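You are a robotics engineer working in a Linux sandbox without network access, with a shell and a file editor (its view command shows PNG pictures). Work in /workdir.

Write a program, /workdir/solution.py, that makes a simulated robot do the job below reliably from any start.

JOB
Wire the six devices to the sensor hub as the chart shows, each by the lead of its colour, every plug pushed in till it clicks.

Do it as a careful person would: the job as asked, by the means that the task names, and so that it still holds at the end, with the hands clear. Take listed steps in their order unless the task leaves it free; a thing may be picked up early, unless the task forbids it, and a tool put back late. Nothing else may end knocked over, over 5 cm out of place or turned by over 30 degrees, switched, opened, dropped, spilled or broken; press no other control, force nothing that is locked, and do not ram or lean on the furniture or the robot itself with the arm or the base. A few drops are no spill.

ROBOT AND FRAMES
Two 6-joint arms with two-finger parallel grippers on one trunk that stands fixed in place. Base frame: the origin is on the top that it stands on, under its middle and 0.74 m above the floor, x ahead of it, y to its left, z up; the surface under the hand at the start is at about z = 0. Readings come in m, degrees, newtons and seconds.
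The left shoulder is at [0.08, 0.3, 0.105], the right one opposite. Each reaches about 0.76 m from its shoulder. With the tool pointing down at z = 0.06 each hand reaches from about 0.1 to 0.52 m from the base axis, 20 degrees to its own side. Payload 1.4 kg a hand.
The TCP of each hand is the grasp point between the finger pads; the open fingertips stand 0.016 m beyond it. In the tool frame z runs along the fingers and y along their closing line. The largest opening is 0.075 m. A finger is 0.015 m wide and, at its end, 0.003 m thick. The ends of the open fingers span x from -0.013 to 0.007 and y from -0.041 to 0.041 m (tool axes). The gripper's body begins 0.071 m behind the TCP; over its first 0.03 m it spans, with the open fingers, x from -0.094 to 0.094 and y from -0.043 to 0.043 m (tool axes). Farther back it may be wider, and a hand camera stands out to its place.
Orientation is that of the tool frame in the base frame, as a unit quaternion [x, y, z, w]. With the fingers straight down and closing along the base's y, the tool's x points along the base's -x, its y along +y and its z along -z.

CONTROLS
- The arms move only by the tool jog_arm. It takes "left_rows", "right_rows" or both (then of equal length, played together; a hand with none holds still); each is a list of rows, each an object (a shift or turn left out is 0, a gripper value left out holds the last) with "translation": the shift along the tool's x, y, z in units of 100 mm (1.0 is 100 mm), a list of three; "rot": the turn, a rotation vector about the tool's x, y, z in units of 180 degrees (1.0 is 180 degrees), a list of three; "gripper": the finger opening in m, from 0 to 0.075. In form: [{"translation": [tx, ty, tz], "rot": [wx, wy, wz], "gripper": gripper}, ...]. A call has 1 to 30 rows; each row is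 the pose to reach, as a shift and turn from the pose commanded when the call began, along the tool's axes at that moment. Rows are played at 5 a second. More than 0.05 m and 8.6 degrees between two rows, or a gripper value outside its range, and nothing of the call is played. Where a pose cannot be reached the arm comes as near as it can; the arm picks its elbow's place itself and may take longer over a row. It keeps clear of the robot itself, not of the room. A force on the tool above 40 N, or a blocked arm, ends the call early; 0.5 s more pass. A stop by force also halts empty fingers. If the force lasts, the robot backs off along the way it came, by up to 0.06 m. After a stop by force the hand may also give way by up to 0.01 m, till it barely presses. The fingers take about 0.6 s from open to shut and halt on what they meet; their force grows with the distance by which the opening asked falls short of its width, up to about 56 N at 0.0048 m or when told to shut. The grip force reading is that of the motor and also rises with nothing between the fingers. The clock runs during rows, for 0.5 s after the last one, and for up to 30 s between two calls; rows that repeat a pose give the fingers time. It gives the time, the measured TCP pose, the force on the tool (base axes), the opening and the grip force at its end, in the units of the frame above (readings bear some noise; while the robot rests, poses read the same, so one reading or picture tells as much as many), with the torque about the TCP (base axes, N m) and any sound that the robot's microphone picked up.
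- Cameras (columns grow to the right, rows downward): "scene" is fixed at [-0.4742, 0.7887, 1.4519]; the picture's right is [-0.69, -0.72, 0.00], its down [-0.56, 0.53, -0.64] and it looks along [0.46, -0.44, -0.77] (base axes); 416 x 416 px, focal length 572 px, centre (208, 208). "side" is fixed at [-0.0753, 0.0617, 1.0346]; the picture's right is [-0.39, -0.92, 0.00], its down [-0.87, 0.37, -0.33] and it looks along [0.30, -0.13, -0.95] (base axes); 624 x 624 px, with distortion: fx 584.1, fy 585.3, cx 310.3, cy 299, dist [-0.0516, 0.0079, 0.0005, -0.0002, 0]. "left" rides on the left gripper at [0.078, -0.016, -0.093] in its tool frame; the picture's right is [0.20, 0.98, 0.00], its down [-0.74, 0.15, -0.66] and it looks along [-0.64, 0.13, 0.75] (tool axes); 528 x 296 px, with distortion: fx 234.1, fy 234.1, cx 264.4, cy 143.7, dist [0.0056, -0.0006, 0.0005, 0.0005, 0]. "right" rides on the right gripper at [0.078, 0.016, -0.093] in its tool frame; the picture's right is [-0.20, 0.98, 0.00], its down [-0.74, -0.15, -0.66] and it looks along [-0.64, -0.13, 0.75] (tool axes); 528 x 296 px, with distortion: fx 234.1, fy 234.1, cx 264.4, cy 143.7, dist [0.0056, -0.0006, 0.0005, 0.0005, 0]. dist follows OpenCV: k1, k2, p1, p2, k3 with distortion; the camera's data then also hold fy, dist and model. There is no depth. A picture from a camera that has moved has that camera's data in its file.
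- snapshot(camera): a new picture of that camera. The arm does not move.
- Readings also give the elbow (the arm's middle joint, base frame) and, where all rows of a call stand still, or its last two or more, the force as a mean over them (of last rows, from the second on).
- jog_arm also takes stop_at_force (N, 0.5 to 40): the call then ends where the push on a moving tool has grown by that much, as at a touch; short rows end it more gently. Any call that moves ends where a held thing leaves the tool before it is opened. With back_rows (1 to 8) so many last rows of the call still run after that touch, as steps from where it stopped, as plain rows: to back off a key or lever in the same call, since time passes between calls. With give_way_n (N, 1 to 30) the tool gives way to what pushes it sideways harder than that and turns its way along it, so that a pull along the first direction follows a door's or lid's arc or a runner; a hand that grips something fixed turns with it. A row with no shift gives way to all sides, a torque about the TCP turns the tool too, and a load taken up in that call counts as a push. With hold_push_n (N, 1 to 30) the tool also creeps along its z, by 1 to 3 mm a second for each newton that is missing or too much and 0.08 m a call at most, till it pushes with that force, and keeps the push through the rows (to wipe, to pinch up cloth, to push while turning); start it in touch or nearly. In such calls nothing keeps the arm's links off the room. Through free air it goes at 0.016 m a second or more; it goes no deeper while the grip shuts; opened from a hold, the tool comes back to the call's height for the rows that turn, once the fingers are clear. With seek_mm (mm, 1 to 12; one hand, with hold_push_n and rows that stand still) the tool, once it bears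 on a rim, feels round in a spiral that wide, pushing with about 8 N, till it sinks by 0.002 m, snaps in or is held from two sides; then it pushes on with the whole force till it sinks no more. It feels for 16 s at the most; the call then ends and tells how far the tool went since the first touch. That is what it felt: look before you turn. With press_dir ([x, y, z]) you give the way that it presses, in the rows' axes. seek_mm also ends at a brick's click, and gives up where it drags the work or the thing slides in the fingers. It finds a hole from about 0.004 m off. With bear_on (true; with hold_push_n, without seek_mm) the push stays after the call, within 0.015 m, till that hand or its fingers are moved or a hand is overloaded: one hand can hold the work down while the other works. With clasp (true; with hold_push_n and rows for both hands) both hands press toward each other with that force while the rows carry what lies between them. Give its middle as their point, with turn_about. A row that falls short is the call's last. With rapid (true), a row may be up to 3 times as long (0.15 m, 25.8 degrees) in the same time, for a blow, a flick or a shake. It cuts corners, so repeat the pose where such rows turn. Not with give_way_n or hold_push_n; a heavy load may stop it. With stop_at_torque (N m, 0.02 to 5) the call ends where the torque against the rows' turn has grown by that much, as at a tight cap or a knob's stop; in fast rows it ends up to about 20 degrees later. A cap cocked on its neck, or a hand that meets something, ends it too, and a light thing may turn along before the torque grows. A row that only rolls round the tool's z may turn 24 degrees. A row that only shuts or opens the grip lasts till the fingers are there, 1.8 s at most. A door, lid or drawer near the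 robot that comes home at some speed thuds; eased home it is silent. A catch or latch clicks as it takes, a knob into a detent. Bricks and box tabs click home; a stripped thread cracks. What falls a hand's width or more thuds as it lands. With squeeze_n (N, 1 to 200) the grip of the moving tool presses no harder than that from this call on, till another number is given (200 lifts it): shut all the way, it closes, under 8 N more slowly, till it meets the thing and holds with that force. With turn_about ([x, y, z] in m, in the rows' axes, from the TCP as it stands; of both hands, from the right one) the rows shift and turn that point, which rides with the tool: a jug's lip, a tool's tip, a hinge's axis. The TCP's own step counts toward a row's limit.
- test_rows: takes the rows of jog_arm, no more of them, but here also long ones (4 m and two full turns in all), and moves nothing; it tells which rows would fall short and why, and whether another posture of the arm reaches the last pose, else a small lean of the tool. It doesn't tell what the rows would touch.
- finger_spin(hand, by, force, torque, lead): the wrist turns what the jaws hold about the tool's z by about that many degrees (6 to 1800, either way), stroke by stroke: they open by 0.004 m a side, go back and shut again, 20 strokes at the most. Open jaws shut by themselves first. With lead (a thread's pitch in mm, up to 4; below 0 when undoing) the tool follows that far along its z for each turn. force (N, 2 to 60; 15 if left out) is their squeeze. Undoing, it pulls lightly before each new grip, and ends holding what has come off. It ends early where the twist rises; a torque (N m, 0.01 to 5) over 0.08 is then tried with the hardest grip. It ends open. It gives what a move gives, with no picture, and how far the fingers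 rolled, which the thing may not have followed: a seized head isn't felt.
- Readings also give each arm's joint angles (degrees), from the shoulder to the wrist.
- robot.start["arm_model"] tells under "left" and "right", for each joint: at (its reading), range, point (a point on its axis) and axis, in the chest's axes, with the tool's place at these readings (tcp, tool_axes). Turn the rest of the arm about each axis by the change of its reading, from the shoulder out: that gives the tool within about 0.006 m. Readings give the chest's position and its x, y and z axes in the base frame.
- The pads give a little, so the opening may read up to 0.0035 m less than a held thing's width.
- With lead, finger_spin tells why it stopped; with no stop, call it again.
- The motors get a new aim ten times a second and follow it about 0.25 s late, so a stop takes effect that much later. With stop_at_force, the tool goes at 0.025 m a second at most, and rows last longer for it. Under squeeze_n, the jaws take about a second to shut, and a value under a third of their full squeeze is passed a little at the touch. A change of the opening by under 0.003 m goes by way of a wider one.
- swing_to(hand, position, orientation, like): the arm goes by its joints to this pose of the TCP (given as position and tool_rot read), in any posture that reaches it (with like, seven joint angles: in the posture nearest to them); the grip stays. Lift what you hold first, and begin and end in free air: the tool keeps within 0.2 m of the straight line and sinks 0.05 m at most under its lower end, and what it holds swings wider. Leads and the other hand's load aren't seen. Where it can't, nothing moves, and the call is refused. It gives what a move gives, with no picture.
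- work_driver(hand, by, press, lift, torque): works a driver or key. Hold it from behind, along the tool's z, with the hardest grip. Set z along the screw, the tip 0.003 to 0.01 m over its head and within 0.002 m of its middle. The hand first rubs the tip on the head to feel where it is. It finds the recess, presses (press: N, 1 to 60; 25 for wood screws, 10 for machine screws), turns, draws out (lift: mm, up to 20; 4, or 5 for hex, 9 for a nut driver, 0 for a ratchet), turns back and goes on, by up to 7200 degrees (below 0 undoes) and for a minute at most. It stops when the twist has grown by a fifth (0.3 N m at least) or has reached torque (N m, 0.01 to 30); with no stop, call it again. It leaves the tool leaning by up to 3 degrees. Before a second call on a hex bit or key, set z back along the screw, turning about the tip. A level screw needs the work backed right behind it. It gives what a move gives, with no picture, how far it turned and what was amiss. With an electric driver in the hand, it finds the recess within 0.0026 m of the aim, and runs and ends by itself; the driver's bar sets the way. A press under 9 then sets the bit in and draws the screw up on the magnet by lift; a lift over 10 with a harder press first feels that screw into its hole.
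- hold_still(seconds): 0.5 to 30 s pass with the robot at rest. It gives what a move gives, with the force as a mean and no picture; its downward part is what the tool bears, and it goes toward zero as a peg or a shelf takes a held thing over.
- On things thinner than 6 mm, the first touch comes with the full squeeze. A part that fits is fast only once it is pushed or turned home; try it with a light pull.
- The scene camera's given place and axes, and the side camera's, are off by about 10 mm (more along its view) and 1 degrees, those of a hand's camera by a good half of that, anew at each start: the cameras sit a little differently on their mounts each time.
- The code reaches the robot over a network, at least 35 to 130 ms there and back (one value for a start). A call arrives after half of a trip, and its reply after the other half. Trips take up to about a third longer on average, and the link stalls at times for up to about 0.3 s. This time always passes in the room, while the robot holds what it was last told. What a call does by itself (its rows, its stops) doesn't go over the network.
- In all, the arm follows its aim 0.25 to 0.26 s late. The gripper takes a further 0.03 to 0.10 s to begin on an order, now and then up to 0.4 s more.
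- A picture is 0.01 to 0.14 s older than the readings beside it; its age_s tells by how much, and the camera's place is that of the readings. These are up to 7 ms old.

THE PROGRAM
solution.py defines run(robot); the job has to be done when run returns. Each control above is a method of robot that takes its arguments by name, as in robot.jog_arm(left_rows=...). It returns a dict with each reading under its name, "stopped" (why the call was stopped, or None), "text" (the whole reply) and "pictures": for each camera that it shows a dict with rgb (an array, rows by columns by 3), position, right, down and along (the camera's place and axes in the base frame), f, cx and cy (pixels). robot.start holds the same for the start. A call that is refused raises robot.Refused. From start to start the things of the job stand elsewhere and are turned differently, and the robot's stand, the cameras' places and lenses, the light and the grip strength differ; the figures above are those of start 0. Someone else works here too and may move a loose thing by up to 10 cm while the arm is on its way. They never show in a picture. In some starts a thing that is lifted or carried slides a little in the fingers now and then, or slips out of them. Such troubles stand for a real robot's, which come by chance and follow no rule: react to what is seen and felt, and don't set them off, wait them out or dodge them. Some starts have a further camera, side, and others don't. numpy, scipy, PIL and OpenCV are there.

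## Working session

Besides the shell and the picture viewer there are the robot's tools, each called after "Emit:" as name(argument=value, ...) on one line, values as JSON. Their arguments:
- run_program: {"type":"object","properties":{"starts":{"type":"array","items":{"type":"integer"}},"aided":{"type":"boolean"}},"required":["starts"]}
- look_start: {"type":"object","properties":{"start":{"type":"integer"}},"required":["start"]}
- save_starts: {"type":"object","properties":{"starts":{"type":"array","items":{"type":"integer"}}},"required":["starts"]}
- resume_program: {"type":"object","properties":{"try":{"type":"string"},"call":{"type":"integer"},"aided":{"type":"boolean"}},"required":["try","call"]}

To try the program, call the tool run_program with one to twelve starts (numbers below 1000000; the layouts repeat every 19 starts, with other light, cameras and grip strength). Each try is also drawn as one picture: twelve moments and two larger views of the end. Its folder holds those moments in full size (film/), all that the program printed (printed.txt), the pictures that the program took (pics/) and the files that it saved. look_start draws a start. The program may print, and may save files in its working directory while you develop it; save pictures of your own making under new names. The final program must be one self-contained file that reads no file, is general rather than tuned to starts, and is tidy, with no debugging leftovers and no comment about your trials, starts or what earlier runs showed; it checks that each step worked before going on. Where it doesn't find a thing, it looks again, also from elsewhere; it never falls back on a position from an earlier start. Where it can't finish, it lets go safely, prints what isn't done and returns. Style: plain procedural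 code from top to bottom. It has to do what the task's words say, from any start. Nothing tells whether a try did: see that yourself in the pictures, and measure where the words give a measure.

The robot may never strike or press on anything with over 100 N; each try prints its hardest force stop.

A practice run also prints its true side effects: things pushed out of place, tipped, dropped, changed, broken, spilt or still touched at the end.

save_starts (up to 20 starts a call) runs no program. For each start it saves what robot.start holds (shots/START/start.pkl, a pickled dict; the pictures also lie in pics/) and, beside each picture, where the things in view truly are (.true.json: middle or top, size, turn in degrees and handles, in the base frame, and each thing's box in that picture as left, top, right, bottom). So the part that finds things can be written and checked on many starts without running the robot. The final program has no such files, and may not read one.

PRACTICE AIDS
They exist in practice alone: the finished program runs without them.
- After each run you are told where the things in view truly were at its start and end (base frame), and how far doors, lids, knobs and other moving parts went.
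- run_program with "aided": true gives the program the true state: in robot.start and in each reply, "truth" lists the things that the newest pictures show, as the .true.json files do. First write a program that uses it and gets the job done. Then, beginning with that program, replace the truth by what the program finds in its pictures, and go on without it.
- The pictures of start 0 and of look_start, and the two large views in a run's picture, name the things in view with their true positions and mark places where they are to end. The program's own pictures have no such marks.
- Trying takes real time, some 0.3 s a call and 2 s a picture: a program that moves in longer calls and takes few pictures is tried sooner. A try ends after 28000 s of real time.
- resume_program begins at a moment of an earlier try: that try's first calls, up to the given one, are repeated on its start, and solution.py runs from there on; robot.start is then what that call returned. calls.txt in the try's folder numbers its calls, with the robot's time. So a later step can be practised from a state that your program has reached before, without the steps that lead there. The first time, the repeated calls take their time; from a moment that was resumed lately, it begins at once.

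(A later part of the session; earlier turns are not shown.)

```bash
cd /workdir; cat src/p3_see.py src/p4_plugs.py src/p5_chart.py
```

```text
# ---------------------------------------------------------------- pictures

def picture_pose(picture):
    axes = np.array([picture['right'], picture['down'], picture['along']]).T
    return pose(picture['position'], Rotation.from_matrix(axes).as_matrix())


def make_lens(picture):
    height, width = picture['rgb'].shape[:2]
    matrix = np.array([[picture['f'], 0, picture['cx']],
                       [0, picture.get('fy', picture['f']), picture['cy']], [0, 0, 1]], float)
    distortion = np.array(picture.get('dist', np.zeros(5)), float)
    pixels = np.mgrid[:height, :width][::-1].reshape(2, -1).T.astype(float)
    flat = cv2.undistortPoints(pixels[:, None], matrix, distortion)[:, 0]
    rays = np.c_[flat, np.ones(len(flat))]
    rays /= np.linalg.norm(rays, axis=1, keepdims=True)
    return {'matrix': matrix, 'distortion': distortion, 'rays': rays.reshape(height, width, 3)}


def to_pixels(lens, local):
    """Pixels of points given in the camera's axes."""
    depth = np.maximum(local[..., 2], MM)
    x, y = local[..., 0] / depth, local[..., 1] / depth
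    k1, k2, p1, p2, k3 = lens['distortion']
    r2 = np.minimum(x * x + y * y, 4)
    gain = 1 + r2 * (k1 + r2 * (k2 + r2 * k3))
    bent = np.stack([x * gain + 2 * p1 * x * y + p2 * (r2 + 2 * x * x),
                     y * gain + p1 * (r2 + 2 * y * y) + 2 * p2 * x * y], -1)
    return bent * np.diag(lens['matrix'])[:2] + lens['matrix'][:2, 2]


def project(lens, eye, points):
    return to_pixels(lens, (points - eye[:3, 3]) @ eye[:3, :3])


def sample(image, pixels):
    pixels = np.clip(pixels, -1000, 2000).astype(np.float32)
    return cv2.remap(image, pixels, None, cv2.INTER_CUBIC)


def eye_of(view):
    """Where the camera stood for a view, by the present knowledge of its arm."""
    return nudged(view['tool'], view['twists'] @ view['arm']['errors']) @ view['arm']['mount']


def hand_mask(arm, gap):
    """The pixels that the hand's own fingers and body cover."""
    mask = np.zeros(arm['lens']['rays'].shape[:2], np.uint8)
    solids = [GRIPPER_BODY, GRIPPER_BODY + [0, 0, 11 * MM]]
    for side in (1, -1):
        corners = finger_corners(gap, side)
        solids += [corners[i:i + 2].reshape(-1, 3) for i in range(len(corners) - 1)]
    for solid in solids:
        pixels = np.clip(project(arm['lens'], arm['mount'], solid), -2000, 2000)
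        cv2.fillConvexPoly(mask, cv2.convexHull(np.rint(pixels).astype(np.int32)), 1)
    return ndimage.binary_dilation(mask)


def look(job, arm):
    picture = job['robot'].snapshot(camera=arm['name'])['pictures'][arm['name']]
    tool = picture_pose(picture) @ arm['unmount']
    view = {'arm': arm, 'rgb': picture['rgb'], 'tool': tool, 'gap': arm['gap'],
            'twists': error_twists(tool, chain(arm, arm['now'])[1])}
    dbg('look', view=view, now=arm['now'], errors=arm['errors'], mount=arm['mount'], rail=job['rail'])
    return view


def find_fingertips(arm, views):
    """Correct the camera's place on the hand by the tips of the open fingers.

    The fingers are what stays dark in all views.
    """
    lights = [view['rgb'].mean(2, dtype=np.float32) for view in views]
    bright = np.max([np.minimum(light / np.percentile(light, 80), 1) for light in lights], 0)
    tips = (FINGERTIP + [0, views[0]['gap'] / 2, 0]) * [[1, 1, 1], [1, -1, 1]]
    steps, found = np.arange(-18, 18, 0.25), []
    for tip in tips:
        end, root = project(arm['lens'], arm['mount'], np.array([tip, tip - [0, 0, 10 * MM]]))
        ahead = (end - root) / np.linalg.norm(end - root)
        grid = end + steps[:, None, None] * ahead * 1.5 + steps[None, :, None] * [ahead[1], -ahead[0]]
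        patch = sample(bright.astype(np.float32), grid)
        labels = ndimage.label(patch < np.mean(np.percentile(patch, [3, 90])))[0]
        finger = grid[labels == np.bincount(labels[0], minlength=2)[1:].argmax() + 1]
        if len(finger) == 0:
            return False
        found.append(finger[finger @ ahead > (finger @ ahead).max() - 3].mean(0))
    fit = least_squares(lambda shift: (project(arm['lens'], pose(shift) @ arm['mount'], tips) - found).ravel(),
                        np.zeros(3), x_scale=MM)
    dbg('tips', arm=arm['name'], shift=fit.x, miss=fit.fun)
    if np.abs(fit.fun).max() > 2.5 or np.linalg.norm(fit.x) > 0.025:
        return False
    arm['mount'] = pose(fit.x) @ arm['mount']
    return True


# ---------------------------------------------------------------- sockets

def socket_points(rail):
    """The sockets of a rail given by x, y, z, yaw, stretch and each socket's own shift."""
    along = SOCKET_PLACES * (1 + rail[4]) + rail[5:]
    return rail[:3] + np.outer(along, [-np.sin(rail[3]), np.cos(rail[3]), 0])


def socket_frame(job, socket):
    return level(socket_points(job['rail'])[socket], job['rail'][3])


def ring_likeness(image, step):
    """Normalised correlation with a socket's white ring and dark hole."""
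    size = round(10.5 * MM / step)
    radius = np.hypot(*np.mgrid[-size:size + 1, -size:size + 1]) * step / MM
    ring = np.clip((radius - 3.2) / 1.2 + 0.5, 0, 1) * np.clip((8.4 - radius) / 1.2 + 0.5, 0, 1)
    disc = (radius < 9.6).astype(np.float32)
    ring = (ring - ring[disc > 0].mean()) * disc
    total = cv2.filter2D(image, -1, disc)
    spread = np.maximum(cv2.filter2D(image * image, -1, disc) - total * total / disc.sum(), 0)
    return cv2.filter2D(image, -1, ring / np.linalg.norm(ring)) / np.sqrt(spread + 25 * disc.sum())


def find_rings(view, face):
    """Empty sockets in a view, as points on the upright plane x = face and as pixels."""
    arm, eye, step = view['arm'], eye_of(view), 0.75 * MM
    y, z = np.meshgrid(eye[1, 3] - np.arange(-0.4, 0.4, step), np.arange(0.11, -0.04, -step))
    plane = np.dstack([np.full_like(y, face), y, z])
    pixels = project(arm['lens'], eye, plane)
    image = sample(view['rgb'].mean(2, dtype=np.float32), pixels)
    free = sample(1 - hand_mask(arm, view['gap']).astype(np.float32), pixels) > 0.5
    free = ndimage.minimum_filter(free, 21, mode='constant')
    free &= face - eye[0, 3] > 0.5 * np.linalg.norm(plane - eye[:3, 3], axis=2)
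    score = np.max([ring_likeness(image, step * scale) for scale in (0.85, 0.93, 1, 1.08, 1.17)], 0)
    points = []
    for i, j in zip(*np.nonzero(free & (score > 0.77) & (score == ndimage.maximum_filter(score, 21)))):
        down, right = ((a - c) / (2 * (a - 2 * b + c) - 1e-9)
                       for a, b, c in (score[i - 1:i + 2, j], score[i, j - 1:j + 2]))
        points.append(plane[i, j] - np.array([0, right, down]) * step)
    points = np.reshape(points, (-1, 3))
    return points, project(arm['lens'], eye, points)


def recognise_rail(view):
    """Find the rail by the spacing of its rings alone: (pixels, sockets, middle), or None."""
    origin, best, best_score = eye_of(view)[:3, 3], None, 5.5
    for face in origin[0] + np.array([0.17, 0.21, 0.26, 0.32]):
        points, pixels = find_rings(view, face)
        rays = points - origin
        for yaw in np.arange(-8, 8.1, 1) * DEG if len(points) > 5 else ():
            normal, along = turned([0, 0, yaw]).T[:2]
            for distance in (face - origin[0]) * np.arange(0.8, 1.25, 0.01):
                hits = rays * (distance / (rays @ normal))[:, None]
                offsets = (hits @ along)[:, None] - SOCKET_PLACES
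                misses = np.abs(offsets[None] - offsets.reshape(-1, 1, 1))
                scores = np.exp(-(misses.min(1) / (4 * MM)) ** 2).sum(1)
                k = scores.argmax()
                if scores[k] > best_score:
                    sockets = np.nonzero(misses[k].min(0) < 5 * MM)[0]
                    middle = origin + normal * distance + along * offsets.ravel()[k]
                    best, best_score = (pixels[misses[k].argmin(0)[sockets]], sockets, middle), scores[k]
    return best


def calibrate(job):
    """Fit the rail's place and both arms' errors to all sockets sighted so far."""
    arms, sightings, rail = list(job['arms'].values()), job['sightings'], job['rail']
    spread = np.r_[1, 1, 0.3 * MM, 3 * DEG, 0.005, np.full(len(SOCKET_PLACES), 1 * MM)]
    usual = np.r_[rail[:2], SOCKET_HEIGHT, np.zeros(len(rail) - 3)]
    groups = []
    for k, arm in enumerate(arms):
        own = [sighting for sighting in sightings if sighting['arm'] is arm]
        if own:
            groups.append((k, arm, {key: np.array([s[key] for s in own])
                                    for key in ('tool', 'twists', 'socket', 'pixel')}))

    def residuals(values):
        points = socket_points(usual + values[:len(rail)] * spread)
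        errors, parts = values[len(rail):].reshape(2, -1), [values]
        for k, arm, seen in groups:
            twists = seen['twists'] @ errors[k]
            axes = Rotation.from_rotvec(twists[:, 3:]).as_matrix() @ seen['tool'][:, :3, :3]
            towards = points[seen['socket']] - seen['tool'][:, :3, 3] - twists[:, :3]
            pixels = project(arm['lens'], arm['mount'], np.einsum('ni,nij->nj', towards, axes))
            misses = (pixels - seen['pixel']) / 0.5
            parts.append((misses / (1 + (misses ** 2).sum(1, keepdims=True) / 4) ** 0.25).ravel())
            parts.append(twists[:, :3].ravel() / (2.5 * MM * len(twists) ** 0.5))
        return np.concatenate(parts)

    first = np.r_[(rail - usual) / spread, arms[0]['errors'], arms[1]['errors']]
    values = least_squares(residuals, first, method='lm', x_scale='jac', xtol=1e-4, ftol=1e-4).x
    job['rail'] = usual + values[:len(rail)] * spread
    arms[0]['errors'], arms[1]['errors'] = values[len(rail):].reshape(2, -1)


def empty_sockets(job, view):
    """The pixel of each socket whose ring and hole a view shows."""
    points, pixels = find_rings(view, job['rail'][0])
    distances = np.linalg.norm(points[:, None] - socket_points(job['rail']), axis=2)
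    return {socket: pixels[ring] for ring, socket in zip(*np.nonzero(distances < 0.014))}


def sight_sockets(job, view, afresh=False):
    """Add the empty sockets in a view to the calibration.

    Gives, for each, how far it is seen from its calibrated place.
    """
    if afresh:
        match = recognise_rail(view)
        if match is None:
            return {}
        pixels, sockets, middle = match
        if not job['sightings']:
            job['rail'][:2] = middle[:2]
        seen = dict(zip(sockets, pixels))
    else:
        seen = {socket: pixel for socket, pixel in empty_sockets(job, view).items() if socket not in job['filled']}
    for socket, pixel in seen.items():
        job['sightings'].append({'arm': view['arm'], 'tool': view['tool'], 'twists': view['twists'],
                                 'socket': socket, 'pixel': pixel})
    if seen:
        calibrate(job)
    eye, offsets = eye_of(view), {}
    for socket, pixel in seen.items():
        point = socket_points(job['rail'])[socket]
        ray = eye[:3, :3] @ sample(view['arm']['lens']['rays'], pixel.reshape(1, 1, 2))[0, 0]
        offsets[socket] = eye[:3, 3] + ray * (point[0] - eye[0, 3]) / ray[0] - point
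    dbg('sockets', offsets=offsets, rail=job['rail'])
    return offsets


# ---------------------------------------------------------------- plugs

def colour_maps(rgb, plain):
    """How much each pixel looks like each lead. plain marks what is mostly white ground."""
    image = cv2.GaussianBlur(rgb.astype(np.float32), (0, 0), 0.5) + 2
    light = image.mean(2)
    plain = plain & (np.ptp(image, axis=2) < 0.3 * image.max(2))
    white = np.percentile(light[plain], 70)
    lit = plain & (light > 0.6 * white)
    if (lit & (image.max(2) < 252)).sum() > 500:
        lit &= image.max(2) < 252
    image /= np.median((image / light[..., None])[lit], axis=0)
    hue, saturation, value = cv2.split(cv2.cvtColor(image / white, cv2.COLOR_RGB2HSV))
    maps = {}
    for colour, (own_hue, own_saturation) in HUES.items():
        off = np.abs((hue - own_hue + 180) % 360 - 180)
        maps[colour] = (np.clip((14 - off) / 4, 0, 1) * np.clip((value - 0.1) / 0.06, 0, 1)
                        * np.clip((saturation / own_saturation - 0.1) / 0.8, 0, 1))
    vivid = ndimage.binary_dilation((saturation > 0.27) & (value > 0.12), iterations=2)
    soft = cv2.GaussianBlur(image, (0, 0), 0.7) + 6
    blueness = np.log(2 * soft[..., 2] / (soft[..., 0] + soft[..., 1]))
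    ground = (plain & ~vivid & (value > 0.45) & (np.abs(blueness) < 0.05)).astype(np.float32)
    blueness -= cv2.GaussianBlur(blueness * ground, (0, 0), 18) / (cv2.GaussianBlur(ground, (0, 0), 18) + 0.01)
    blueness *= ~vivid * np.clip((value - 0.2) / 0.08, 0, 1)
    fullest = np.clip(ndimage.maximum_filter(cv2.GaussianBlur(blueness, (0, 0), 2), 13), 0.05, 0.12)
    maps['grey'] = np.clip((blueness / fullest - 0.2) / 0.6, 0, 1)
    return maps, vivid


def study(job, view):
    """Add to a view its rays, where they meet the table, and its colour maps."""
    eye = view['eye'] = eye_of(view)
    view['rays'] = view['arm']['lens']['rays'] @ eye[:3, :3].T
    view['range'] = (PLUG_RADIUS - eye[2, 3]) / np.minimum(view['rays'][..., 2], -0.001)
    view['ground'] = eye[:3, 3] + view['rays'] * view['range'][..., None]
    view['hand'] = hand_mask(view['arm'], view['gap'])
    view['table'] = ((view['ground'][..., 0] < job['rail'][0] - 8 * MM) & (np.abs(view['ground'][..., 1]) < 0.57)
                     & (view['range'] < 0.42) & ~view['hand'])
    view['maps'], view['vivid'] = colour_maps(view['rgb'], view['table'] if view['table'].mean() > 0.05
                                              else ~view['hand'])
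    return view


def outline_distance(rays, origin, plug, parts):
    """How far each ray passes outside the outline of a plug's parts (below 0: inside)."""
    axis, offset = plug[:3, 0], origin - plug[:3, 3]
    across = offset - (offset @ axis) * axis
    lean, dot = rays @ axis, rays @ across
    sin2 = np.maximum(1 - lean * lean, 1e-6)
    sin, cos = np.sqrt(sin2), np.maximum(np.abs(lean), 1e-3)
    square = np.maximum(across @ across - dot * dot / sin2, 1e-12)
    low, high, radius = parts.T[..., None]
    beyond = np.abs(offset @ axis - dot / sin2 * lean - (low + high) / 2) - (high - low) / 2
    rise = np.maximum(beyond, 0) * sin / cos
    radial = np.sqrt(square + rise * rise)
    sideways = (radial - radius) * radial / np.sqrt(square + (rise / cos) ** 2)
    return np.maximum(sideways, beyond * sin - radius * cos).min(0)


def plug_patch(view, colour, plug, margin):
    """The pixels within margin of a plug's outline: what they show, and which may hide it."""
    origin = view['eye'][:3, 3]
    towards = plug[:3, 3] - origin
    distance = np.linalg.norm(towards)
    near = view['rays'] @ towards > distance * np.cos(0.045 / distance)
    near[near] = outline_distance(view['rays'][near], origin, plug, np.vstack([PLUG_SLEEVE, PLUG_METAL])) < margin
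    seen, others = view['maps'][colour][near], view['vivid'][near]
    if colour != 'grey':
        others = np.max([view['maps'][other][near] for other in COLOURS if other != colour], 0) > 0.4
    cable = outline_distance(view['rays'][near], origin, plug, CABLE_ROOM) < 0
    cable &= outline_distance(view['rays'][near], origin, plug, PLUG_SLEEVE[1:]) > 0
    ends = project(view['arm']['lens'], view['eye'], placed(plug, [[-0.022, 0, 0], [0.012, 0, 0]]))
    return {'rays': view['rays'][near], 'origin': origin, 'seen': seen, 'hidden': view['hand'][near] | others | cable,
            'pixel': (towards @ view['eye'][:3, 2]) / view['arm']['lens']['matrix'][0, 0],
            'framed': bool((ends > 0).all() and (ends < near.shape[::-1]).all())}


def plug_misses(patch, plug, bloat=0.0):
    """The plug's coloured outline as it would look in a patch, and how the patch differs."""
    outside = outline_distance(patch['rays'], patch['origin'], plug, PLUG_SLEEVE)
    if (plug[:3, 3] - patch['origin']) @ plug[:3, 0] < 0:
        outside = np.maximum(outside, -outline_distance(patch['rays'], patch['origin'], plug, PLUG_METAL))
    drawn = 1 / (1 + np.exp(np.clip((outside / patch['pixel'] - bloat) / 0.55, -30, 30)))
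    return drawn, (drawn - patch['seen']) * ~patch['hidden']


def fit_plug(views, colour, guess, spread):
    """Fit a plug's pose to views: (pose, share of its outline that disagrees).

    spread is how far it may be from guess: along, aside, up, yaw, and dip about one of its ends.
    """
    def posed(values):
        along, aside, up, yaw, dip = values[:5] * spread
        rise = PLUG_FOOT * (np.hypot(dip, DEG) - DEG)
        return guess @ level([along, aside, up + rise], yaw) @ pose(axes=turned([0, dip, 0]))

    def residuals(values):
        misses = np.concatenate([plug_misses(patch, posed(values), 0.4 * values[5])[1] for patch in patches])
        return np.r_[misses / (1 + (misses / 0.5) ** 2) ** 0.25, 1.5 * values]

    values = np.zeros(6)
    for margin in (7 * MM, 4 * MM):
        patches = [plug_patch(view, colour, posed(values), margin) for view in views]
        values = least_squares(residuals, values, method='lm', x_scale='jac', max_nfev=15, xtol=1e-3, ftol=1e-3).x
    patch = plug_patch(views[-1], colour, posed(values), 4 * MM)
    drawn, misses = plug_misses(patch, posed(values), 0.4 * values[5])
    shown = drawn[~patch['hidden']].sum()
    if not patch['framed'] or shown < max(20, 0.45 * drawn.sum()):
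        return posed(values), np.inf
    return posed(values), (misses ** 2).sum() / shown


def same_plug(one, other):
    along, aside, _ = np.abs((other[:3, 3] - one[:3, 3]) @ one[:3, :3])
    return along < 0.036 and aside < 0.011


def find_plugs(view, colour):
    """The plugs of a colour that lie on the table in a view, best seen first, as (pose, miss)."""
    lens, shade = view['arm']['lens'], view['maps'][colour] * ~view['hand']
    depth = view['range'] * lens['rays'][..., 2]
    radius = ndimage.distance_transform_edt(cv2.GaussianBlur(shade, (0, 0), 1) > 0.5) * depth / lens['matrix'][0, 0]
    peaks = (radius > 3.6 * MM) & (radius < 16 * MM) & (radius == ndimage.maximum_filter(radius, 9)) & view['table']
    spots, found = [], []
    for spot in view['ground'][peaks][np.argsort(-radius[peaks])]:
        if len(spots) < 8 and all(np.linalg.norm(spot - other) > 0.009 for other in spots):
            spots.append(spot)
    for spot in spots:
        patch = plug_patch(view, colour, level(spot, 0), 0.035)
        stride = 1 + len(patch['seen']) // 1500
        patch.update({key: patch[key][::stride] for key in ('rays', 'seen', 'hidden')}, pixel=2 * patch['pixel'])
        guesses = [[level(spot, yaw) @ pose([ahead, 0, 0]) for ahead in (0, 3 * MM, 7 * MM)]
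                   for yaw in np.arange(0, 360, 12) * DEG]
        misses = np.array([[(plug_misses(patch, guess)[1] ** 2).sum() for guess in row] for row in guesses])
        best = misses.min(1)
        dips = [k for k in np.argsort(best) if best[k] <= min(best[k - 1], best[(k + 1) % len(best)])]
        found += [fit_plug([view], colour, guesses[k][misses[k].argmin()], LYING_SPREAD) for k in dips[:2]]
    plugs = []
    for plug, miss in sorted(found, key=lambda fit: fit[1]):
        if miss < 0.33 and not any(same_plug(other, plug) for other, _ in plugs):
            plugs.append((plug, miss))
    return plugs


# ---------------------------------------------------------------- the chart

def read_chart(job):
    return {'yellow': (3, 1), 'grey': (4, 0), 'blue': (5, 9), 'orange': (6, 2), 'purple': (7, 11), 'green': (8, 10)}
```

```bash
cd /workdir; cat build.py; cat dev_tail.py; cat br.py; cat mv.py; cat lib.py; ls runs; ls runs/015* | head -40
```

```text
"""build.py final | LIMIT | LIMIT RUN TIME TAG [experiment.py]: join src/p*.py into solution.py"""
import glob,sys,re,pickle,base64,zlib
a=sys.argv[1:]
src=''.join(open(f).read() for f in sorted(glob.glob('/workdir/src/p*.py')))
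if a==['final']:
    src=''.join(l for l in src.splitlines(True) if not l.lstrip().startswith('dbg('))
else:
    src+=open('/workdir/dev_tail.py').read()+'\n_LIMIT = %s\n_RESUME = None\n'%(a[0] if a else 1500)
    if a[1:]:
        d=(glob.glob(f'/workdir/runs/{a[1]}') or glob.glob(f'/workdir/runs/{a[1]}*'))[0]
        tag,t,c,blob=[k for k in pickle.load(open(d+'/check.pkl','rb')) if k[1]<=float(a[2]) and k[0]==a[3]][-1]
        src+='_RESUME = (%d, %r, %r)\n'%(c,base64.b64encode(zlib.compress(blob)),t)
        if a[4:]: src+=open(a[4]).read()
        print('resume try',d.split('/')[-1],'call',c,'time',t)
compile(src,'solution.py','exec'); open('/workdir/solution.py','w').write(src); print(len(src.splitlines()),'lines')


import pickle as _pickle, traceback as _tb, time as _time
_LOG = []
_CHECK = []
_STATE = {'clock': 0, 'truth': None, 'calls': 0}


def dbg(tag, **data):
    import copy
    if tag == 'job':
        _STATE['job'] = data['job']; return
    if tag in ('checkpoint', 'grip'):
        job = _STATE['job']
        rays = {n: a['lens'].pop('rays') for n, a in job['arms'].items()}
        blob = _pickle.dumps(({k: v for k, v in job.items() if k != 'robot'}, data))
        for n, a in job['arms'].items(): a['lens']['rays'] = rays[n]
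        _CHECK.append((tag, _STATE['clock'], _STATE['calls'], blob))
        if tag == 'checkpoint': return
    if tag == 'look':
        v = data.pop('view')
        data.update(arm=v['arm']['name'], png=cv2.imencode('.png', v['rgb'])[1].tobytes(), tool=v['tool'], twists=v['twists'], gap=v['gap'])
    _LOG.append((tag, _STATE['clock'], _STATE['calls'], copy.deepcopy(data), _STATE['truth']))
    if _STATE['clock'] > _LIMIT and not _STATE.get('over'):
        _STATE['over'] = True
        raise TimeoutError('dev limit')


class _Proxy:
    def __init__(s, robot):
        s.robot = robot; s.start = robot.start; s.Refused = robot.Refused

    def __getattr__(s, name):
        def call(**k):
            r = getattr(s.robot, name)(**k)
            _STATE['calls'] += 1
            _STATE['clock'] = r.get('clock', _STATE['clock']); _STATE['truth'] = r.get('truth')
            extra = {a: b for a, b in r.items() if a not in s.start and not a.startswith(('left', 'right', 'chest', 'clock', 'text', 'pictures')) and 'joints allow' not in a and 'mean' not in a and a not in ('taken', 'truth')}
            if name != 'snapshot':
                _LOG.append(('reply', _STATE['clock'], _STATE['calls'], dict(extra=extra, stopped=r.get('stopped'), **{a: r.get(a) for a in ('left_ft_force', 'right_ft_force', 'left_finger_gap', 'right_finger_gap', 'left_grasp_force', 'right_grasp_force')}), None))
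            return r
        return call


_run = run


def run(robot):
    try:
        if _RESUME:
            import base64, zlib
            job, data = _pickle.loads(zlib.decompress(base64.b64decode(_RESUME[1])))
            _STATE.update(job=job, calls=_RESUME[0], clock=_RESUME[2])
            for a in job['arms'].values():
                m = a['lens']['matrix']
                a['lens'] = make_lens(dict(rgb=np.zeros((296, 528)), f=m[0, 0], fy=m[1, 1], cx=m[0, 2], cy=m[1, 2], dist=a['lens']['distortion']))
            job['robot'] = _Proxy(robot)
            experiment(job, data)
        else:
            _run(_Proxy(robot))
    except Exception:
        print(_tb.format_exc()[-500:] if 'dev limit' not in _tb.format_exc() else 'dev limit')
    job = _STATE.get('job', {})
    _pickle.dump(_CHECK, open('check.pkl', 'wb'))
    print('filled', len(job.get('filled', {})), 'clock', _STATE['clock'])
    _pickle.dump((_LOG, robot.start, {k: v for k, v in job.items() if k not in ('robot', 'sightings')}), open('log.pkl', 'wb'))


def experiment(job, data):
    wire_up(job)
"""br.py RUN [t0 t1]: one line per attempt"""
from show import *
def near(truth,col,p):
    ts=[t for t in truth or [] if t['name']==col+' plug']
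    return min(ts,key=lambda t:np.linalg.norm(t['centre']-p)) if ts else None
def brief(run,t0=0,t1=1e9):
    L,st,job=loadrun(run); col=''; n=-1; out=''; 
    def add(s):
        nonlocal out
        if t0<=t<=t1: out+=s
    for tag,t,c,d,truth in L:
        if tag=='look': n+=1
        col=d.get('colour',col)
        if tag=='search':
            add('\n%.0f v%d %s '%(t,n,col[:4])+'|'.join('%.0f,%.0f y%.0f m%.2f'%(*p[:2,3]*1e3,yaw_of(p)/DEG,m) for p,m in d['plugs']))
        elif tag=='choice': add(' >s%d'%d['socket'])
        elif tag=='hover':
            q=near(truth,col,d['plug'][:3,3]); add(' hov%d m%.2f p%.0f'%(n,d['miss'],np.arcsin(d['plug'][2,0])/DEG)+('/%d'%((q['tilt']-90)*(-1 if abs((q['yaw']+90-yaw_of(d['plug'])/DEG+180)%360-180)>90 else 1)) if q else ''))
        elif tag=='held':
            if not d.get('carried',d['plug'][2,3]>0.03): add(' G%.1f m%.2f'%((np.linalg.inv(d['guess'])@d['held'])[2,3]*1e3,d['miss']))
            else: add(' A%.1f m%.2f'%((np.linalg.inv(d['guess'])@d['held'])[2,3]*1e3,d['miss']))
        elif tag=='grip' and not d['ok']: add(' NOGRIP %.1f'%(d['gap']*1e3))
        elif tag=='lined': add(' L%d'%n); k=0
        elif tag=='push':
            add(('/' if k else ':%.0f/'%(rd*1e3))+'%.0f'%(d['tip'][0]*1e3)); k=1
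        elif tag=='step': rd=d['read']
        elif tag=='pushed' and 'pop' in d['heard']: add(' POP')
        elif tag=='filled': add(' OK')
        elif tag=='no path': add(' nopath%s'%(d['goal'][:3,3]*1e3).round().astype(int).tolist())
        elif tag=='stopped' and not d['why']: add(' REACH')
        elif tag=='reply':
            if d['stopped']: add(' [%.0f %s]'%(t,d['stopped'].split('):')[-1].split('(the read')[0].split(';')[0].replace('the force on the tool passed its limit at','F').replace('the arm was ','').strip()[:35]))
            h=d['extra'].get('heard')
            if h and h!='snap': add(' <%s>'%h)
            for e in d['extra']:
                if 'leant' in e: add(' LEANT')
        elif tag=='note': add(' '+d['s'])
    print('==',run,out)
if __name__=='__main__':
    a=sys.argv[1:]; ts=[float(x) for x in a if '_' not in x]
    for r in a:
        if '_' in r: brief(r+'/' if False else r,*ts)
"""mv.py RUN s:v s:v ...: grid of views from several starts"""
from show import *
a=sys.argv[1:]; ims=[]; C={}
for x in a[1:]:
    s,k=x.split(':')
    if s not in C: C[s]=getviews(a[0]+'_start'+s)[0]
    ims.append(draw(C[s][int(k)],x))
save('t',grid(ims,2 if len(ims)<5 else 3))
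import os; os.environ['OMP_NUM_THREADS']='1'; os.environ['OPENBLAS_NUM_THREADS']='1'
import glob,pickle,time,sys
DBG=[]
def dbg(tag,**k): DBG.append((tag,k))
exec(''.join(open(f).read() for f in sorted(glob.glob('/workdir/src/p*.py'))))
from util import save,grid,up,load
np.set_printoptions(precision=2,suppress=True,linewidth=190)
002_start8
003_start8
004_start8
005_start1
005_start13
005_start2
005_start6
005_start8
006_start8
007_start8
008_start8
009_start8
010_start8
011_start8
012_start8
013_start1
013_start13
013_start2
013_start6
014_start0
014_start1
014_start13
014_start2
014_start6
014_start8
015_start0
015_start1
015_start2
015_start6
015_start8
runs/015_start0:
calls.txt
check.pkl
film
film.png
log.pkl
pics
printed.txt
solution.py

runs/015_start1:
calls.txt
check.pkl
film
film.png
log.pkl
pics
printed.txt
solution.py

runs/015_start2:
calls.txt
check.pkl
film
film.png
log.pkl
pics
printed.txt
solution.py

runs/015_start6:
calls.txt
check.pkl
film
film.png
log.pkl
pics
printed.txt
solution.py
```

View /workdir/runs/014_start13/film.png

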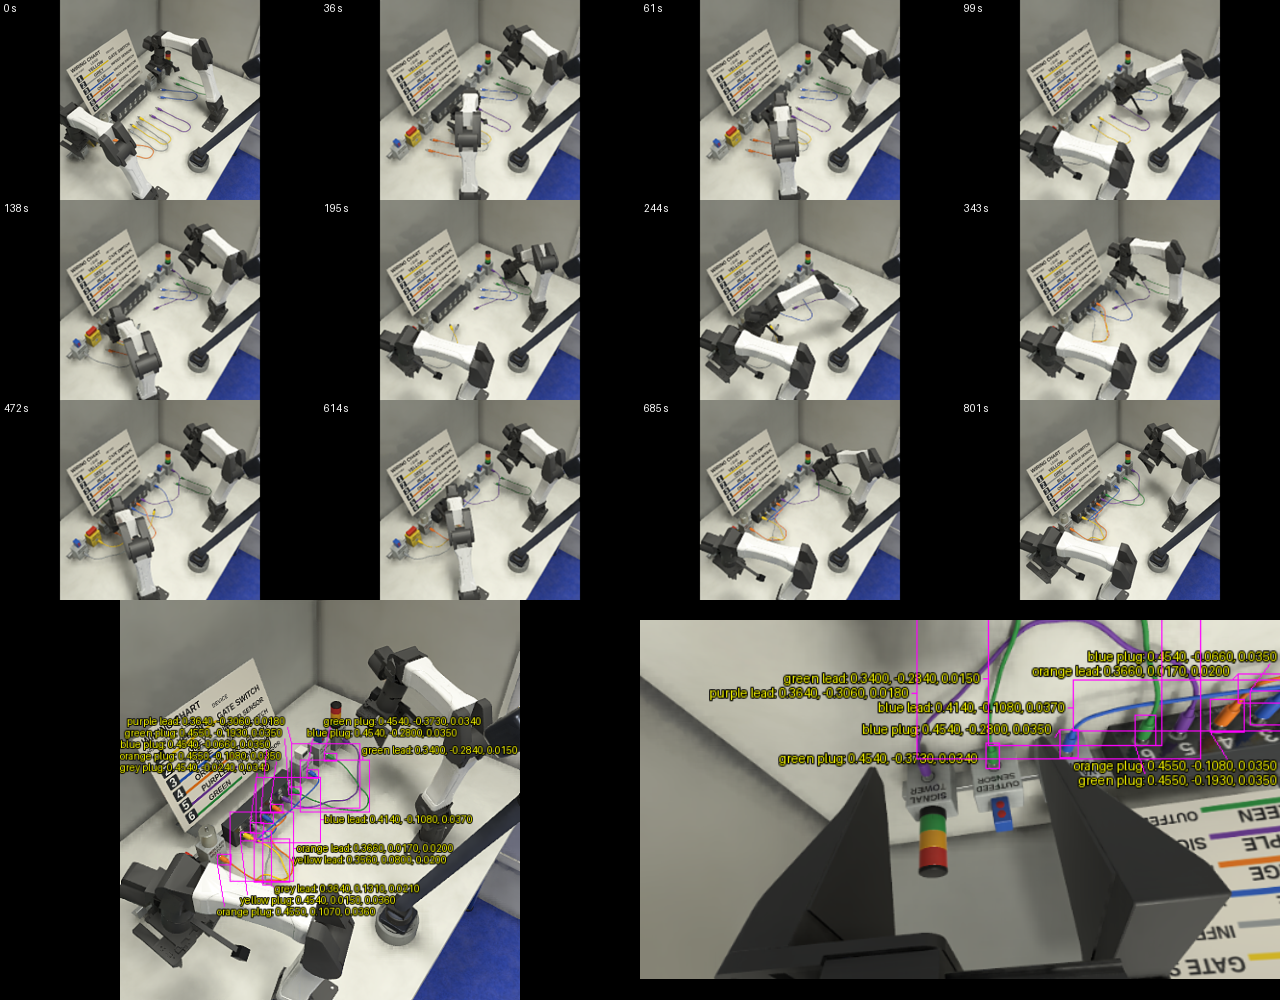

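```bash
cd /workdir; cat show.py | head -80; python3 br.py 015_start0 015_start1
```

```text
"""show.py RUN [from to]: digest of a dev log"""
from lib import *
def loadrun(run):
    d=(glob.glob(f'/workdir/runs/{run}') or glob.glob(f'/workdir/runs/{run}*'))[0]; return pickle.load(open(d+'/log.pkl','rb'))
def P(T): return '%.0f,%.0f,%.1f y%.0f p%.0f'%(*(T[:3,3]*1e3),yaw_of(T)/DEG,np.arcsin(T[2,0])/DEG)
def tr(truth,col,T):
    ts=[t for t in truth or [] if t['name']==col+' plug']
    if not ts: return ''
    t=min(ts,key=lambda t:np.linalg.norm(t['centre']-T[:3,3])); return ' err %s y%.0f tilt%s'%(((T[:3,3]-t['centre'])*1e3).round(1),(yaw_of(T)/DEG-t['yaw'])%180-90,t['tilt'])
def digest(run,t0=0,t1=1e9,skip=('move','reply','look','sockets','extra')):
    L,st,job=loadrun(run); col=''; n=-1
    for tag,t,c,d,truth in L:
        if tag=='look': n+=1
        col=d.get('colour',col)
        if not t0<=t<=t1: continue
        if tag=='reply':
            ex={k[:60]:str(v)[:60] for k,v in d['extra'].items() if not k.startswith('stop') and not (k=='heard' and v=='snap')}
            if d['stopped'] or ex: print('%.0f'%t,c,'REPLY',(d['stopped'] or '')[:85],ex or '',d['left_ft_force'] if d['stopped'] else '',d['right_ft_force'] if d['stopped'] else '')
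        if tag=='stopped':
            if not d['why']: print('%.0f'%t,c,'OUT OF REACH',d['text'][-150:])
            continue
        if tag in skip: continue
        h='%.0f c%d v%d %s'%(t,c,n,tag)
        if tag=='move': print(h,d['arm'][0],(d['goal'][:3,3]*1e3).round(),'off',(d['off'][:3]*1e3).round(1),(d['off'][3:]/DEG).round(1),'rest',d['rest'],'T' if d['touching'] else '')
        elif tag=='sockets': print(h,{int(k):tuple((v[1:]*1e3).round(1).tolist()) for k,v in d['offsets'].items()},(d['rail'][:2]*1e3).round(1))
        elif tag=='search': print(h,col,[P(p)+' m%.2f'%m+tr(truth,col,p) for p,m in d['plugs']])
        elif tag in('hover','joint'): print(h,P(d['plug']),'m%.2f'%d['miss'],tr(truth,col,d['plug']))
        elif tag=='held': print(h,(d['held'][:3,3]*1e3).round(1),'p%.1f'%(np.arctan2(d['held'][2,0],-d['held'][0,0])/DEG),'y%.1f'%(d['held'][1,0]/DEG),'m%.2f'%d['miss'],tr(truth,col,d['plug']))
        elif tag=='lined': print(h,d['socket'],((d['tip']-d['target'])*1e3).round(1),'roll',d['roll'],tr(truth,col,d['plug']))
        elif tag=='push': print(h,d['force'],(d['tip']*1e3).round(1),d['heard'].strip())
        elif tag=='choice': print(h,col,d['socket'],P(d['plug']))
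        elif tag=='tips': print(h,d['arm'],(d['shift']*1e3).round(1),d['miss'].round(1))
        elif tag=='grip': print(h,d['gap'],d['ok'])
        elif tag=='no path': print(h,(d['goal'][:3,3]*1e3).round())
        else: print(h,{k:(v.round(3).tolist() if isinstance(v,np.ndarray) else v) for k,v in d.items()})
def getviews(run):
    L,st,job=loadrun(run); V=[]
    for tag,t,c,d,truth in L:
        if tag=='look':
            arm=dict(job['arms'][d['arm']],errors=d['errors'],mount=d['mount'])
            V.append(dict(arm=arm,rgb=cv2.imdecode(np.frombuffer(d['png'],np.uint8),1),tool=d['tool'],twists=d['twists'],gap=d['gap'],rail=d['rail'],truth=truth,t=t,fits=[]))
        elif V and tag in('hover','held'): V[-1]['fits'].append((tag,d))
        elif V and tag=='search': V[-1]['fits']+=[(tag,dict(plug=p,miss=m,colour=d['colour'])) for p,m in d['plugs']]
    return V,job
def draw(v,k='',f=1.0,crop=None):
    im=v['rgb'].copy(); im=up(im,f) if f!=1 else im
    for tag,d in v['fits']:
        e=(project(v['arm']['lens'],eye_of(v),placed(d['plug'],[[-0.014,0,0],[0.025,0,0]]))+0.5)*f-0.5
        cv2.arrowedLine(im,tuple(e[0].round().astype(int)),tuple(e[1].round().astype(int)),(255,0,0),1)
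    if crop: im=im[int(crop[1]*f):int(crop[3]*f),int(crop[0]*f):int(crop[2]*f)]
    im=np.ascontiguousarray(im[::-1,::-1]); cv2.putText(im,str(k),(3,14),0,0.5,(0,255,255),1); return im
if __name__=='__main__':
    a=sys.argv
    if len(a)>2 and a[2]=='v':
        V,job=getviews(a[1]); save('t',grid([draw(V[int(k)],k) for k in a[3:]],2 if len(a)<9 else 3))
    elif len(a)>4: digest(a[1],float(a[2]),float(a[3]),skip=a[4].split(','))
    else: digest(a[1],*map(float,a[2:4]))
== 015_start0 
55 v14 grey 345,218 y2 m0.03|348,154 y3 m0.05 >s0 l hov15 m0.13 p-2/0 E0,18,15,25,22>0 G-1.1 m0.58 A0.4 m0.40 L18:3/7/15 OK
92 v19 purp 377,-53 y-38 m0.01|340,-107 y-36 m0.01 >s11 r hov20 m0.01 p-2 E0,18,15,25,22>0 G0.4 m0.04 A0.3 m0.04 L23:7/10/17 OK
133 v24 yell 331,9 y6 m0.01|337,88 y1 m0.01 >s1 l hov25 m0.02 p-3/0 E0,18,15,25,22>0 G-1.8 m0.04 A0.8 m0.20 L28:3/7/13 [159 blocked]/11 OK
168 v29 gree 345,-394 y20 m0.01|323,-335 y20 m0.14 >s10 r hov30 m0.01 p-1/0 E0,18,15,25,22>0 G-0.6 m0.10 A-0.2 m0.08 L33:1/4/9/15 <pop> POP down REACH
247 v40 gree 290,-307 y-30 m0.07|269,-279 y5 m0.10 >s10 r hov41 m0.09 p-2/0 E109,209,16,95,22>26 G-3.1 m0.20 A-1.3 m0.18 L44:0/4/11 OK
284 v45 blue 287,-244 y-31 m0.03|319,-209 y-34 m0.04 >s5 l hov46 m0.09 p1/0 E17,74,15,25,33>26 G1.4 m0.20 nopath[343, -9, 71] L48:3/6/11/16 OK
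327 v49 oran 347,306 y10 m0.01|336,369 y12 m0.03 >s6 l hov50 m0.01 p-1/0 E123,18,15,25,52>26 G-1.2 m0.01 A-0.4 m0.07 L53:2/6/14 OK
368 v54 grey 351,136 y-54 m0.04 >s4 l hov55 m0.04 p-1/0 E0,18,15,25,22>0 G0.2 m0.22 A-2.8 m0.31 L58:0/4/11 OK
403 v59 purp 
405 v60 purp 
408 v61 purp 
411 v62 purp 
414 v63 purp 
418 v64 purp 
423 v65 purp 
428 v66 purp 
433 v67 purp 
439 v68 purp 
446 v69 purp 
450 v70 purp 
452 v71 purp 
455 v72 purp 
458 v73 purp 
460 v74 purp 
466 v75 purp 
468 v76 purp 
471 v77 purp 
474 v78 purp 
477 v79 purp 
481 v80 purp 
486 v81 purp 
491 v82 purp 
496 v83 purp 
502 v84 purp 
509 v85 purp 
512 v86 purp 
515 v87 purp 413,7 y90 m0.23 >s7 NO GRIP
518 v88 purp 
524 v89 purp 406,9 y-167 m0.14 >s7 NO GRIP
527 v90 blue 292,-239 y-66 m0.01 >s9 l hov91 m0.01 p-0/0 E0,18,104,25,96>0 G2.1 m0.05 nopath[343, -223, 68] L93:-4/-1/2/4/6 L94:-4/-1/10 OK
580 v95 oran 296,276 y74 m0.02 >s2 l hov96 m0.03 p-3/-8 E109,88,40,40,71>26 NOGRIP 15.6
== 015_start1 
55 v14 grey 263,164 y21 m0.02|291,147 y38 m0.03 >s0 l hov15 m0.06 p-4/0 E0,18,15,25,22>0 G0.9 m0.40 A2.7 m0.48 L18:3/7/12/17 OK
94 v19 purp 372,-145 y23 m0.01|346,-86 y23 m0.01 >s11 r hov20 m0.01 p-1/0 E0,18,15,25>0 G-1.8 m0.04 A0.5 m0.05 L23:1/4/9 [120 F 42 N]/6 L24:-2/0/3 L25:-2/1/3 A0.1 m0.06 L27:-2/0/3 L28:-1/0/3 L29:-2/1/3 down
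201 v30 purp 330,-461 y-32 m0.01|379,-222 y29 m0.01 >s11 r hov31 m0.01 p-1 E0,18,15,25,22>0 G1.2 m0.12 A-0.8 m0.08 L34:-4/-1/5 OK
234 v35 yell 288,-44 y-26 m0.01|298,14 y15 m0.01 >s1 l hov36 m0.01 p-1/0 E0,18,15,25,22>0 G0.1 m0.01 A0.9 m0.18 L39:5/9/12/17 OK
273 v40 gree 290,-413 y-40 m0.01|262,-458 y-37 m0.01 >s10 r hov41 m0.02 p-2/0 E0,18,15,25,22>0 G0.9 m0.14 A0.9 m0.16 L44:-5/-2/4/7 OK
305 v45 blue 362,-294 y10 m0.01|358,-265 y13 m0.03 >s5 r hov46 m0.02 p-3/0 E80,139,15,111,22>26 G-1.6 m0.09 A0.0 m0.07 L49:6/10/16 OK
345 v50 oran 356,233 y-11 m0.01|368,296 y-14 m0.31 >s6 l hov51 m0.02 p1/0 E0,18,15,25>0 G0.3 m0.02 A-0.2 m0.10 L54:1/5/14 OK
380 v55 grey 336,127 y-47 m0.04 >s4 l hov56 m0.04 p-5/0 E17,66,15,95,22>26 G-1.1 minf A-2.7 m0.29 L59:3/6/14 OK
423 v60 purp 347,-193 y42 m0.01 >s7 r hov61 m0.01 p-2/0 E0,18,15,25,22>0 G-0.9 m0.02 A-0.2 m0.05 L64:6/9/17 OK
456 v65 blue 391,-289 y-30 m0.09 >s9 NO GRIP
458 v66 blue 391,-290 y-31 m0.09 >s9 NO GRIP
460 v67 blue 391,-289 y-31 m0.10 >s9 NO GRIP
466 v68 oran 297,194 y70 m0.02 >s2 r hov69 m0.02 p-7/-12 E175,243,51,68,96>26 G-2.4 m0.32 A-2.5 m0.30 A-2.7 m0.25 down <pop>
518 v73 oran 329,137 y49 m0.19 >s2 r hov74 m0.02 p1/-2 E15,22,19,25,50>0 G0.0 m0.19 A-0.7 m0.22 L77:-8/-6/-2 [546 the held thing left the tool] EMPTY0
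576 v84 oran 386,113 y24 m0.02 >s2 l hov85 m0.02 p-8/-4 E15,84,25>0 NOGRIP 23.6
589 v86 yell 407,71 y-31 m0.02 >s3 NO GRIP
592 v87 yell 
594 v88 yell 
```

```bash
cd /workdir; python3 show.py 015_start0 186 206 look,sockets,extra | cut -c1-200 | head -50; grep -n "" runs/015_start0/calls.txt | sed -n '1,3p;135,160p' | cut -c1-160
```

```text
187 c120 v32 reply {'extra': {'stops so far': 1}, 'stopped': None, 'left_ft_force': [0.4, -1.0, -0.6], 'right_ft_force': [2.6, 0.3, -1.2], 'left_finger_gap': 0.0222, 'right_finger_gap': 0.0126, 'left_
187 c120 v32 move r [ 380. -276.   46.] off [1.1 0.6 0.3] [ 0.1 -0.1  0.7] rest 2 
187 c121 v33 lined 10 [-6.9  1.6  1.3] roll 0  err [ 3.6 -2.  -1.8] y1 tilt93
188 c122 v33 reply {'extra': {'stops so far': 1}, 'stopped': None, 'left_ft_force': [-0.6, -0.3, 0.1], 'right_ft_force': [-3.6, -0.1, -0.4], 'left_finger_gap': 0.0222, 'right_finger_gap': 0.0126, 'lef
188 c122 v33 move r [ 389. -276.   46.] off [-0.5 -0.8 -0.1] [-0.1 -0.   0.3] rest 1 T
188 c122 v33 step {'depth': np.float64(0.001), 'read': np.float64(0.000511732584966063), 'tip': [0.001, -0.0, 0.001]}
189 c123 v33 reply {'extra': {'stops so far': 1}, 'stopped': None, 'left_ft_force': [0.3, 0.7, -0.2], 'right_ft_force': [-2.9, -1.0, -0.3], 'left_finger_gap': 0.0222, 'right_finger_gap': 0.0126, 'left
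189 c123 v33 move r [ 392. -276.   46.] off [-2.5 -0.  -1. ] [-0.   0.1  0. ] rest 1 T
189 c123 v33 step {'depth': np.float64(0.004), 'read': np.float64(0.0014935971330372524), 'tip': [0.001, 0.001, -0.0]}
191 c124 v33 reply {'extra': {'stops so far': 1}, 'stopped': None, 'left_ft_force': [-0.5, -1.0, 0.4], 'right_ft_force': [-10.9, -0.2, -5.1], 'left_finger_gap': 0.0222, 'right_finger_gap': 0.0126, 'le
191 c124 v33 push 9 [4.5 0.3 1.8] 
193 c125 v33 reply {'extra': {'stops so far': 1}, 'stopped': None, 'left_ft_force': [1.1, -0.9, -0.7], 'right_ft_force': [-15.9, -0.9, -10.1], 'left_finger_gap': 0.0222, 'right_finger_gap': 0.0123, 'l
193 c125 v33 push 16 [9.4 1.2 2.8] 
194 c126 v33 reply {'extra': {'heard': 'snap', 'stops so far': 1}, 'stopped': None, 'left_ft_force': [0.1, -0.8, -0.1], 'right_ft_force': [-24.7, 0.1, -6.4], 'left_finger_gap': 0.0222, 'right_finger_g
194 c126 v33 push 19 [15.1  0.4  3.4] snap
197 127 REPLY  {'heard': 'pop'}  
197 c127 v33 reply {'extra': {'heard': 'pop', 'stops so far': 1}, 'stopped': None, 'left_ft_force': [-0.1, 0.4, -0.7], 'right_ft_force': [4.4, -0.5, 6.4], 'left_finger_gap': 0.0222, 'right_finger_gap'
197 c127 v33 pushed {'heard': '     snap pop'}
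199 c128 v33 reply {'extra': {'stops so far': 1}, 'stopped': None, 'left_ft_force': [-0.2, 0.8, -0.2], 'right_ft_force': [3.4, -1.1, 3.2], 'left_finger_gap': 0.0222, 'right_finger_gap': 0.0123, 'left_
199 c128 v33 move r [ 369. -276.   46.] off [-76.7  -6.6 -23.1] [-1.7 18.8  0.3] rest 0 T
200 c129 v33 reply {'extra': {'stops so far': 1}, 'stopped': None, 'left_ft_force': [0.3, 0.1, 0.1], 'right_ft_force': [-1.9, -0.4, 16.4], 'left_finger_gap': 0.0222, 'right_finger_gap': 0.0126, 'left_
200 c129 v33 move r [ 365. -276.   41.] off [-84.5  -8.1 -20.9] [-1.8 20.1  0.3] rest 0 
201 c130 v33 reply {'extra': {'stops so far': 1}, 'stopped': None, 'left_ft_force': [0.0, 0.7, -0.1], 'right_ft_force': [1.2, 0.3, 3.6], 'left_finger_gap': 0.0222, 'right_finger_gap': 0.0126, 'left_gr
201 c130 v33 move r [ 365. -276.   51.] off [-91.8  -8.6 -26.7] [-2.1 22.5  0.4] rest 0 
203 c131 v33 reply {'extra': {'stops so far': 1}, 'stopped': None, 'left_ft_force': [0.1, 0.0, 0.6], 'right_ft_force': [1.4, -0.9, 0.2], 'left_finger_gap': 0.0222, 'right_finger_gap': 0.0126, 'left_gr
203 c131 v33 move r [ 343. -315.   67.] off [-81.6  -6.3 -18.8] [-1.5 22.   0.1] rest 3 
205 c132 v33 reply {'extra': {'stops so far': 1}, 'stopped': None, 'left_ft_force': [0.1, -0.7, -0.6], 'right_ft_force': [-1.8, -0.7, 13.5], 'left_finger_gap': 0.0222, 'right_finger_gap': 0.0126, 'lef
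205 c132 v33 move r [ 365. -273.   46.] off [-92.    3.4 -22.6] [ 1.4 21.4  0.2] rest 0 
206 c133 v33 reply {'extra': {'stops so far': 1}, 'stopped': None, 'left_ft_force': [0.4, 0.2, 0.7], 'right_ft_force': [-0.2, -0.5, 9.7], 'left_finger_gap': 0.0222, 'right_finger_gap': 0.0126, 'left_g
206 c133 v33 move r [ 365. -280.   46.] off [-89.    2.4 -22.5] [ 1.  21.  -0.1] rest 0 
1:1 1.5 s jog_arm
2:2 3.1 s jog_arm
3:3 5.8 s jog_arm
135:135 207.7 s jog_arm
136:136 208.6 s jog_arm
137:137 209.4 s jog_arm
138:138 210.3 s jog_arm
139:139 211.1 s jog_arm
140:140 211.9 s jog_arm
141:141 212.8 s jog_arm
142:142 213.6 s jog_arm
143:143 214.4 s jog_arm
144:144 215.3 s jog_arm
145:145 216.1 s jog_arm
146:146 216.9 s jog_arm
147:147 217.8 s jog_arm
148:148 218.6 s jog_arm
149:149 219.5 s jog_arm
150:150 220.3 s jog_arm
151:151 221.5 s jog_arm
152:152 223.2 s jog_arm
153:153 224.6 s jog_arm
154:154 228.1 s jog_arm
155:155 228.2 s snapshot
156:156 230.8 s jog_arm
157:157 230.9 s snapshot
158:158 233.5 s jog_arm
159:159 233.6 s snapshot
160:160 235.4 s jog_arm
```

```bash
cd /workdir; cat > solution.py <<'EOF'
def run(robot):
    print(robot.start['text'][-1500:])
    r = robot.hold_still(seconds=1)
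    print(r['text'][-900:])
EOF
```

```text
(no output)
```

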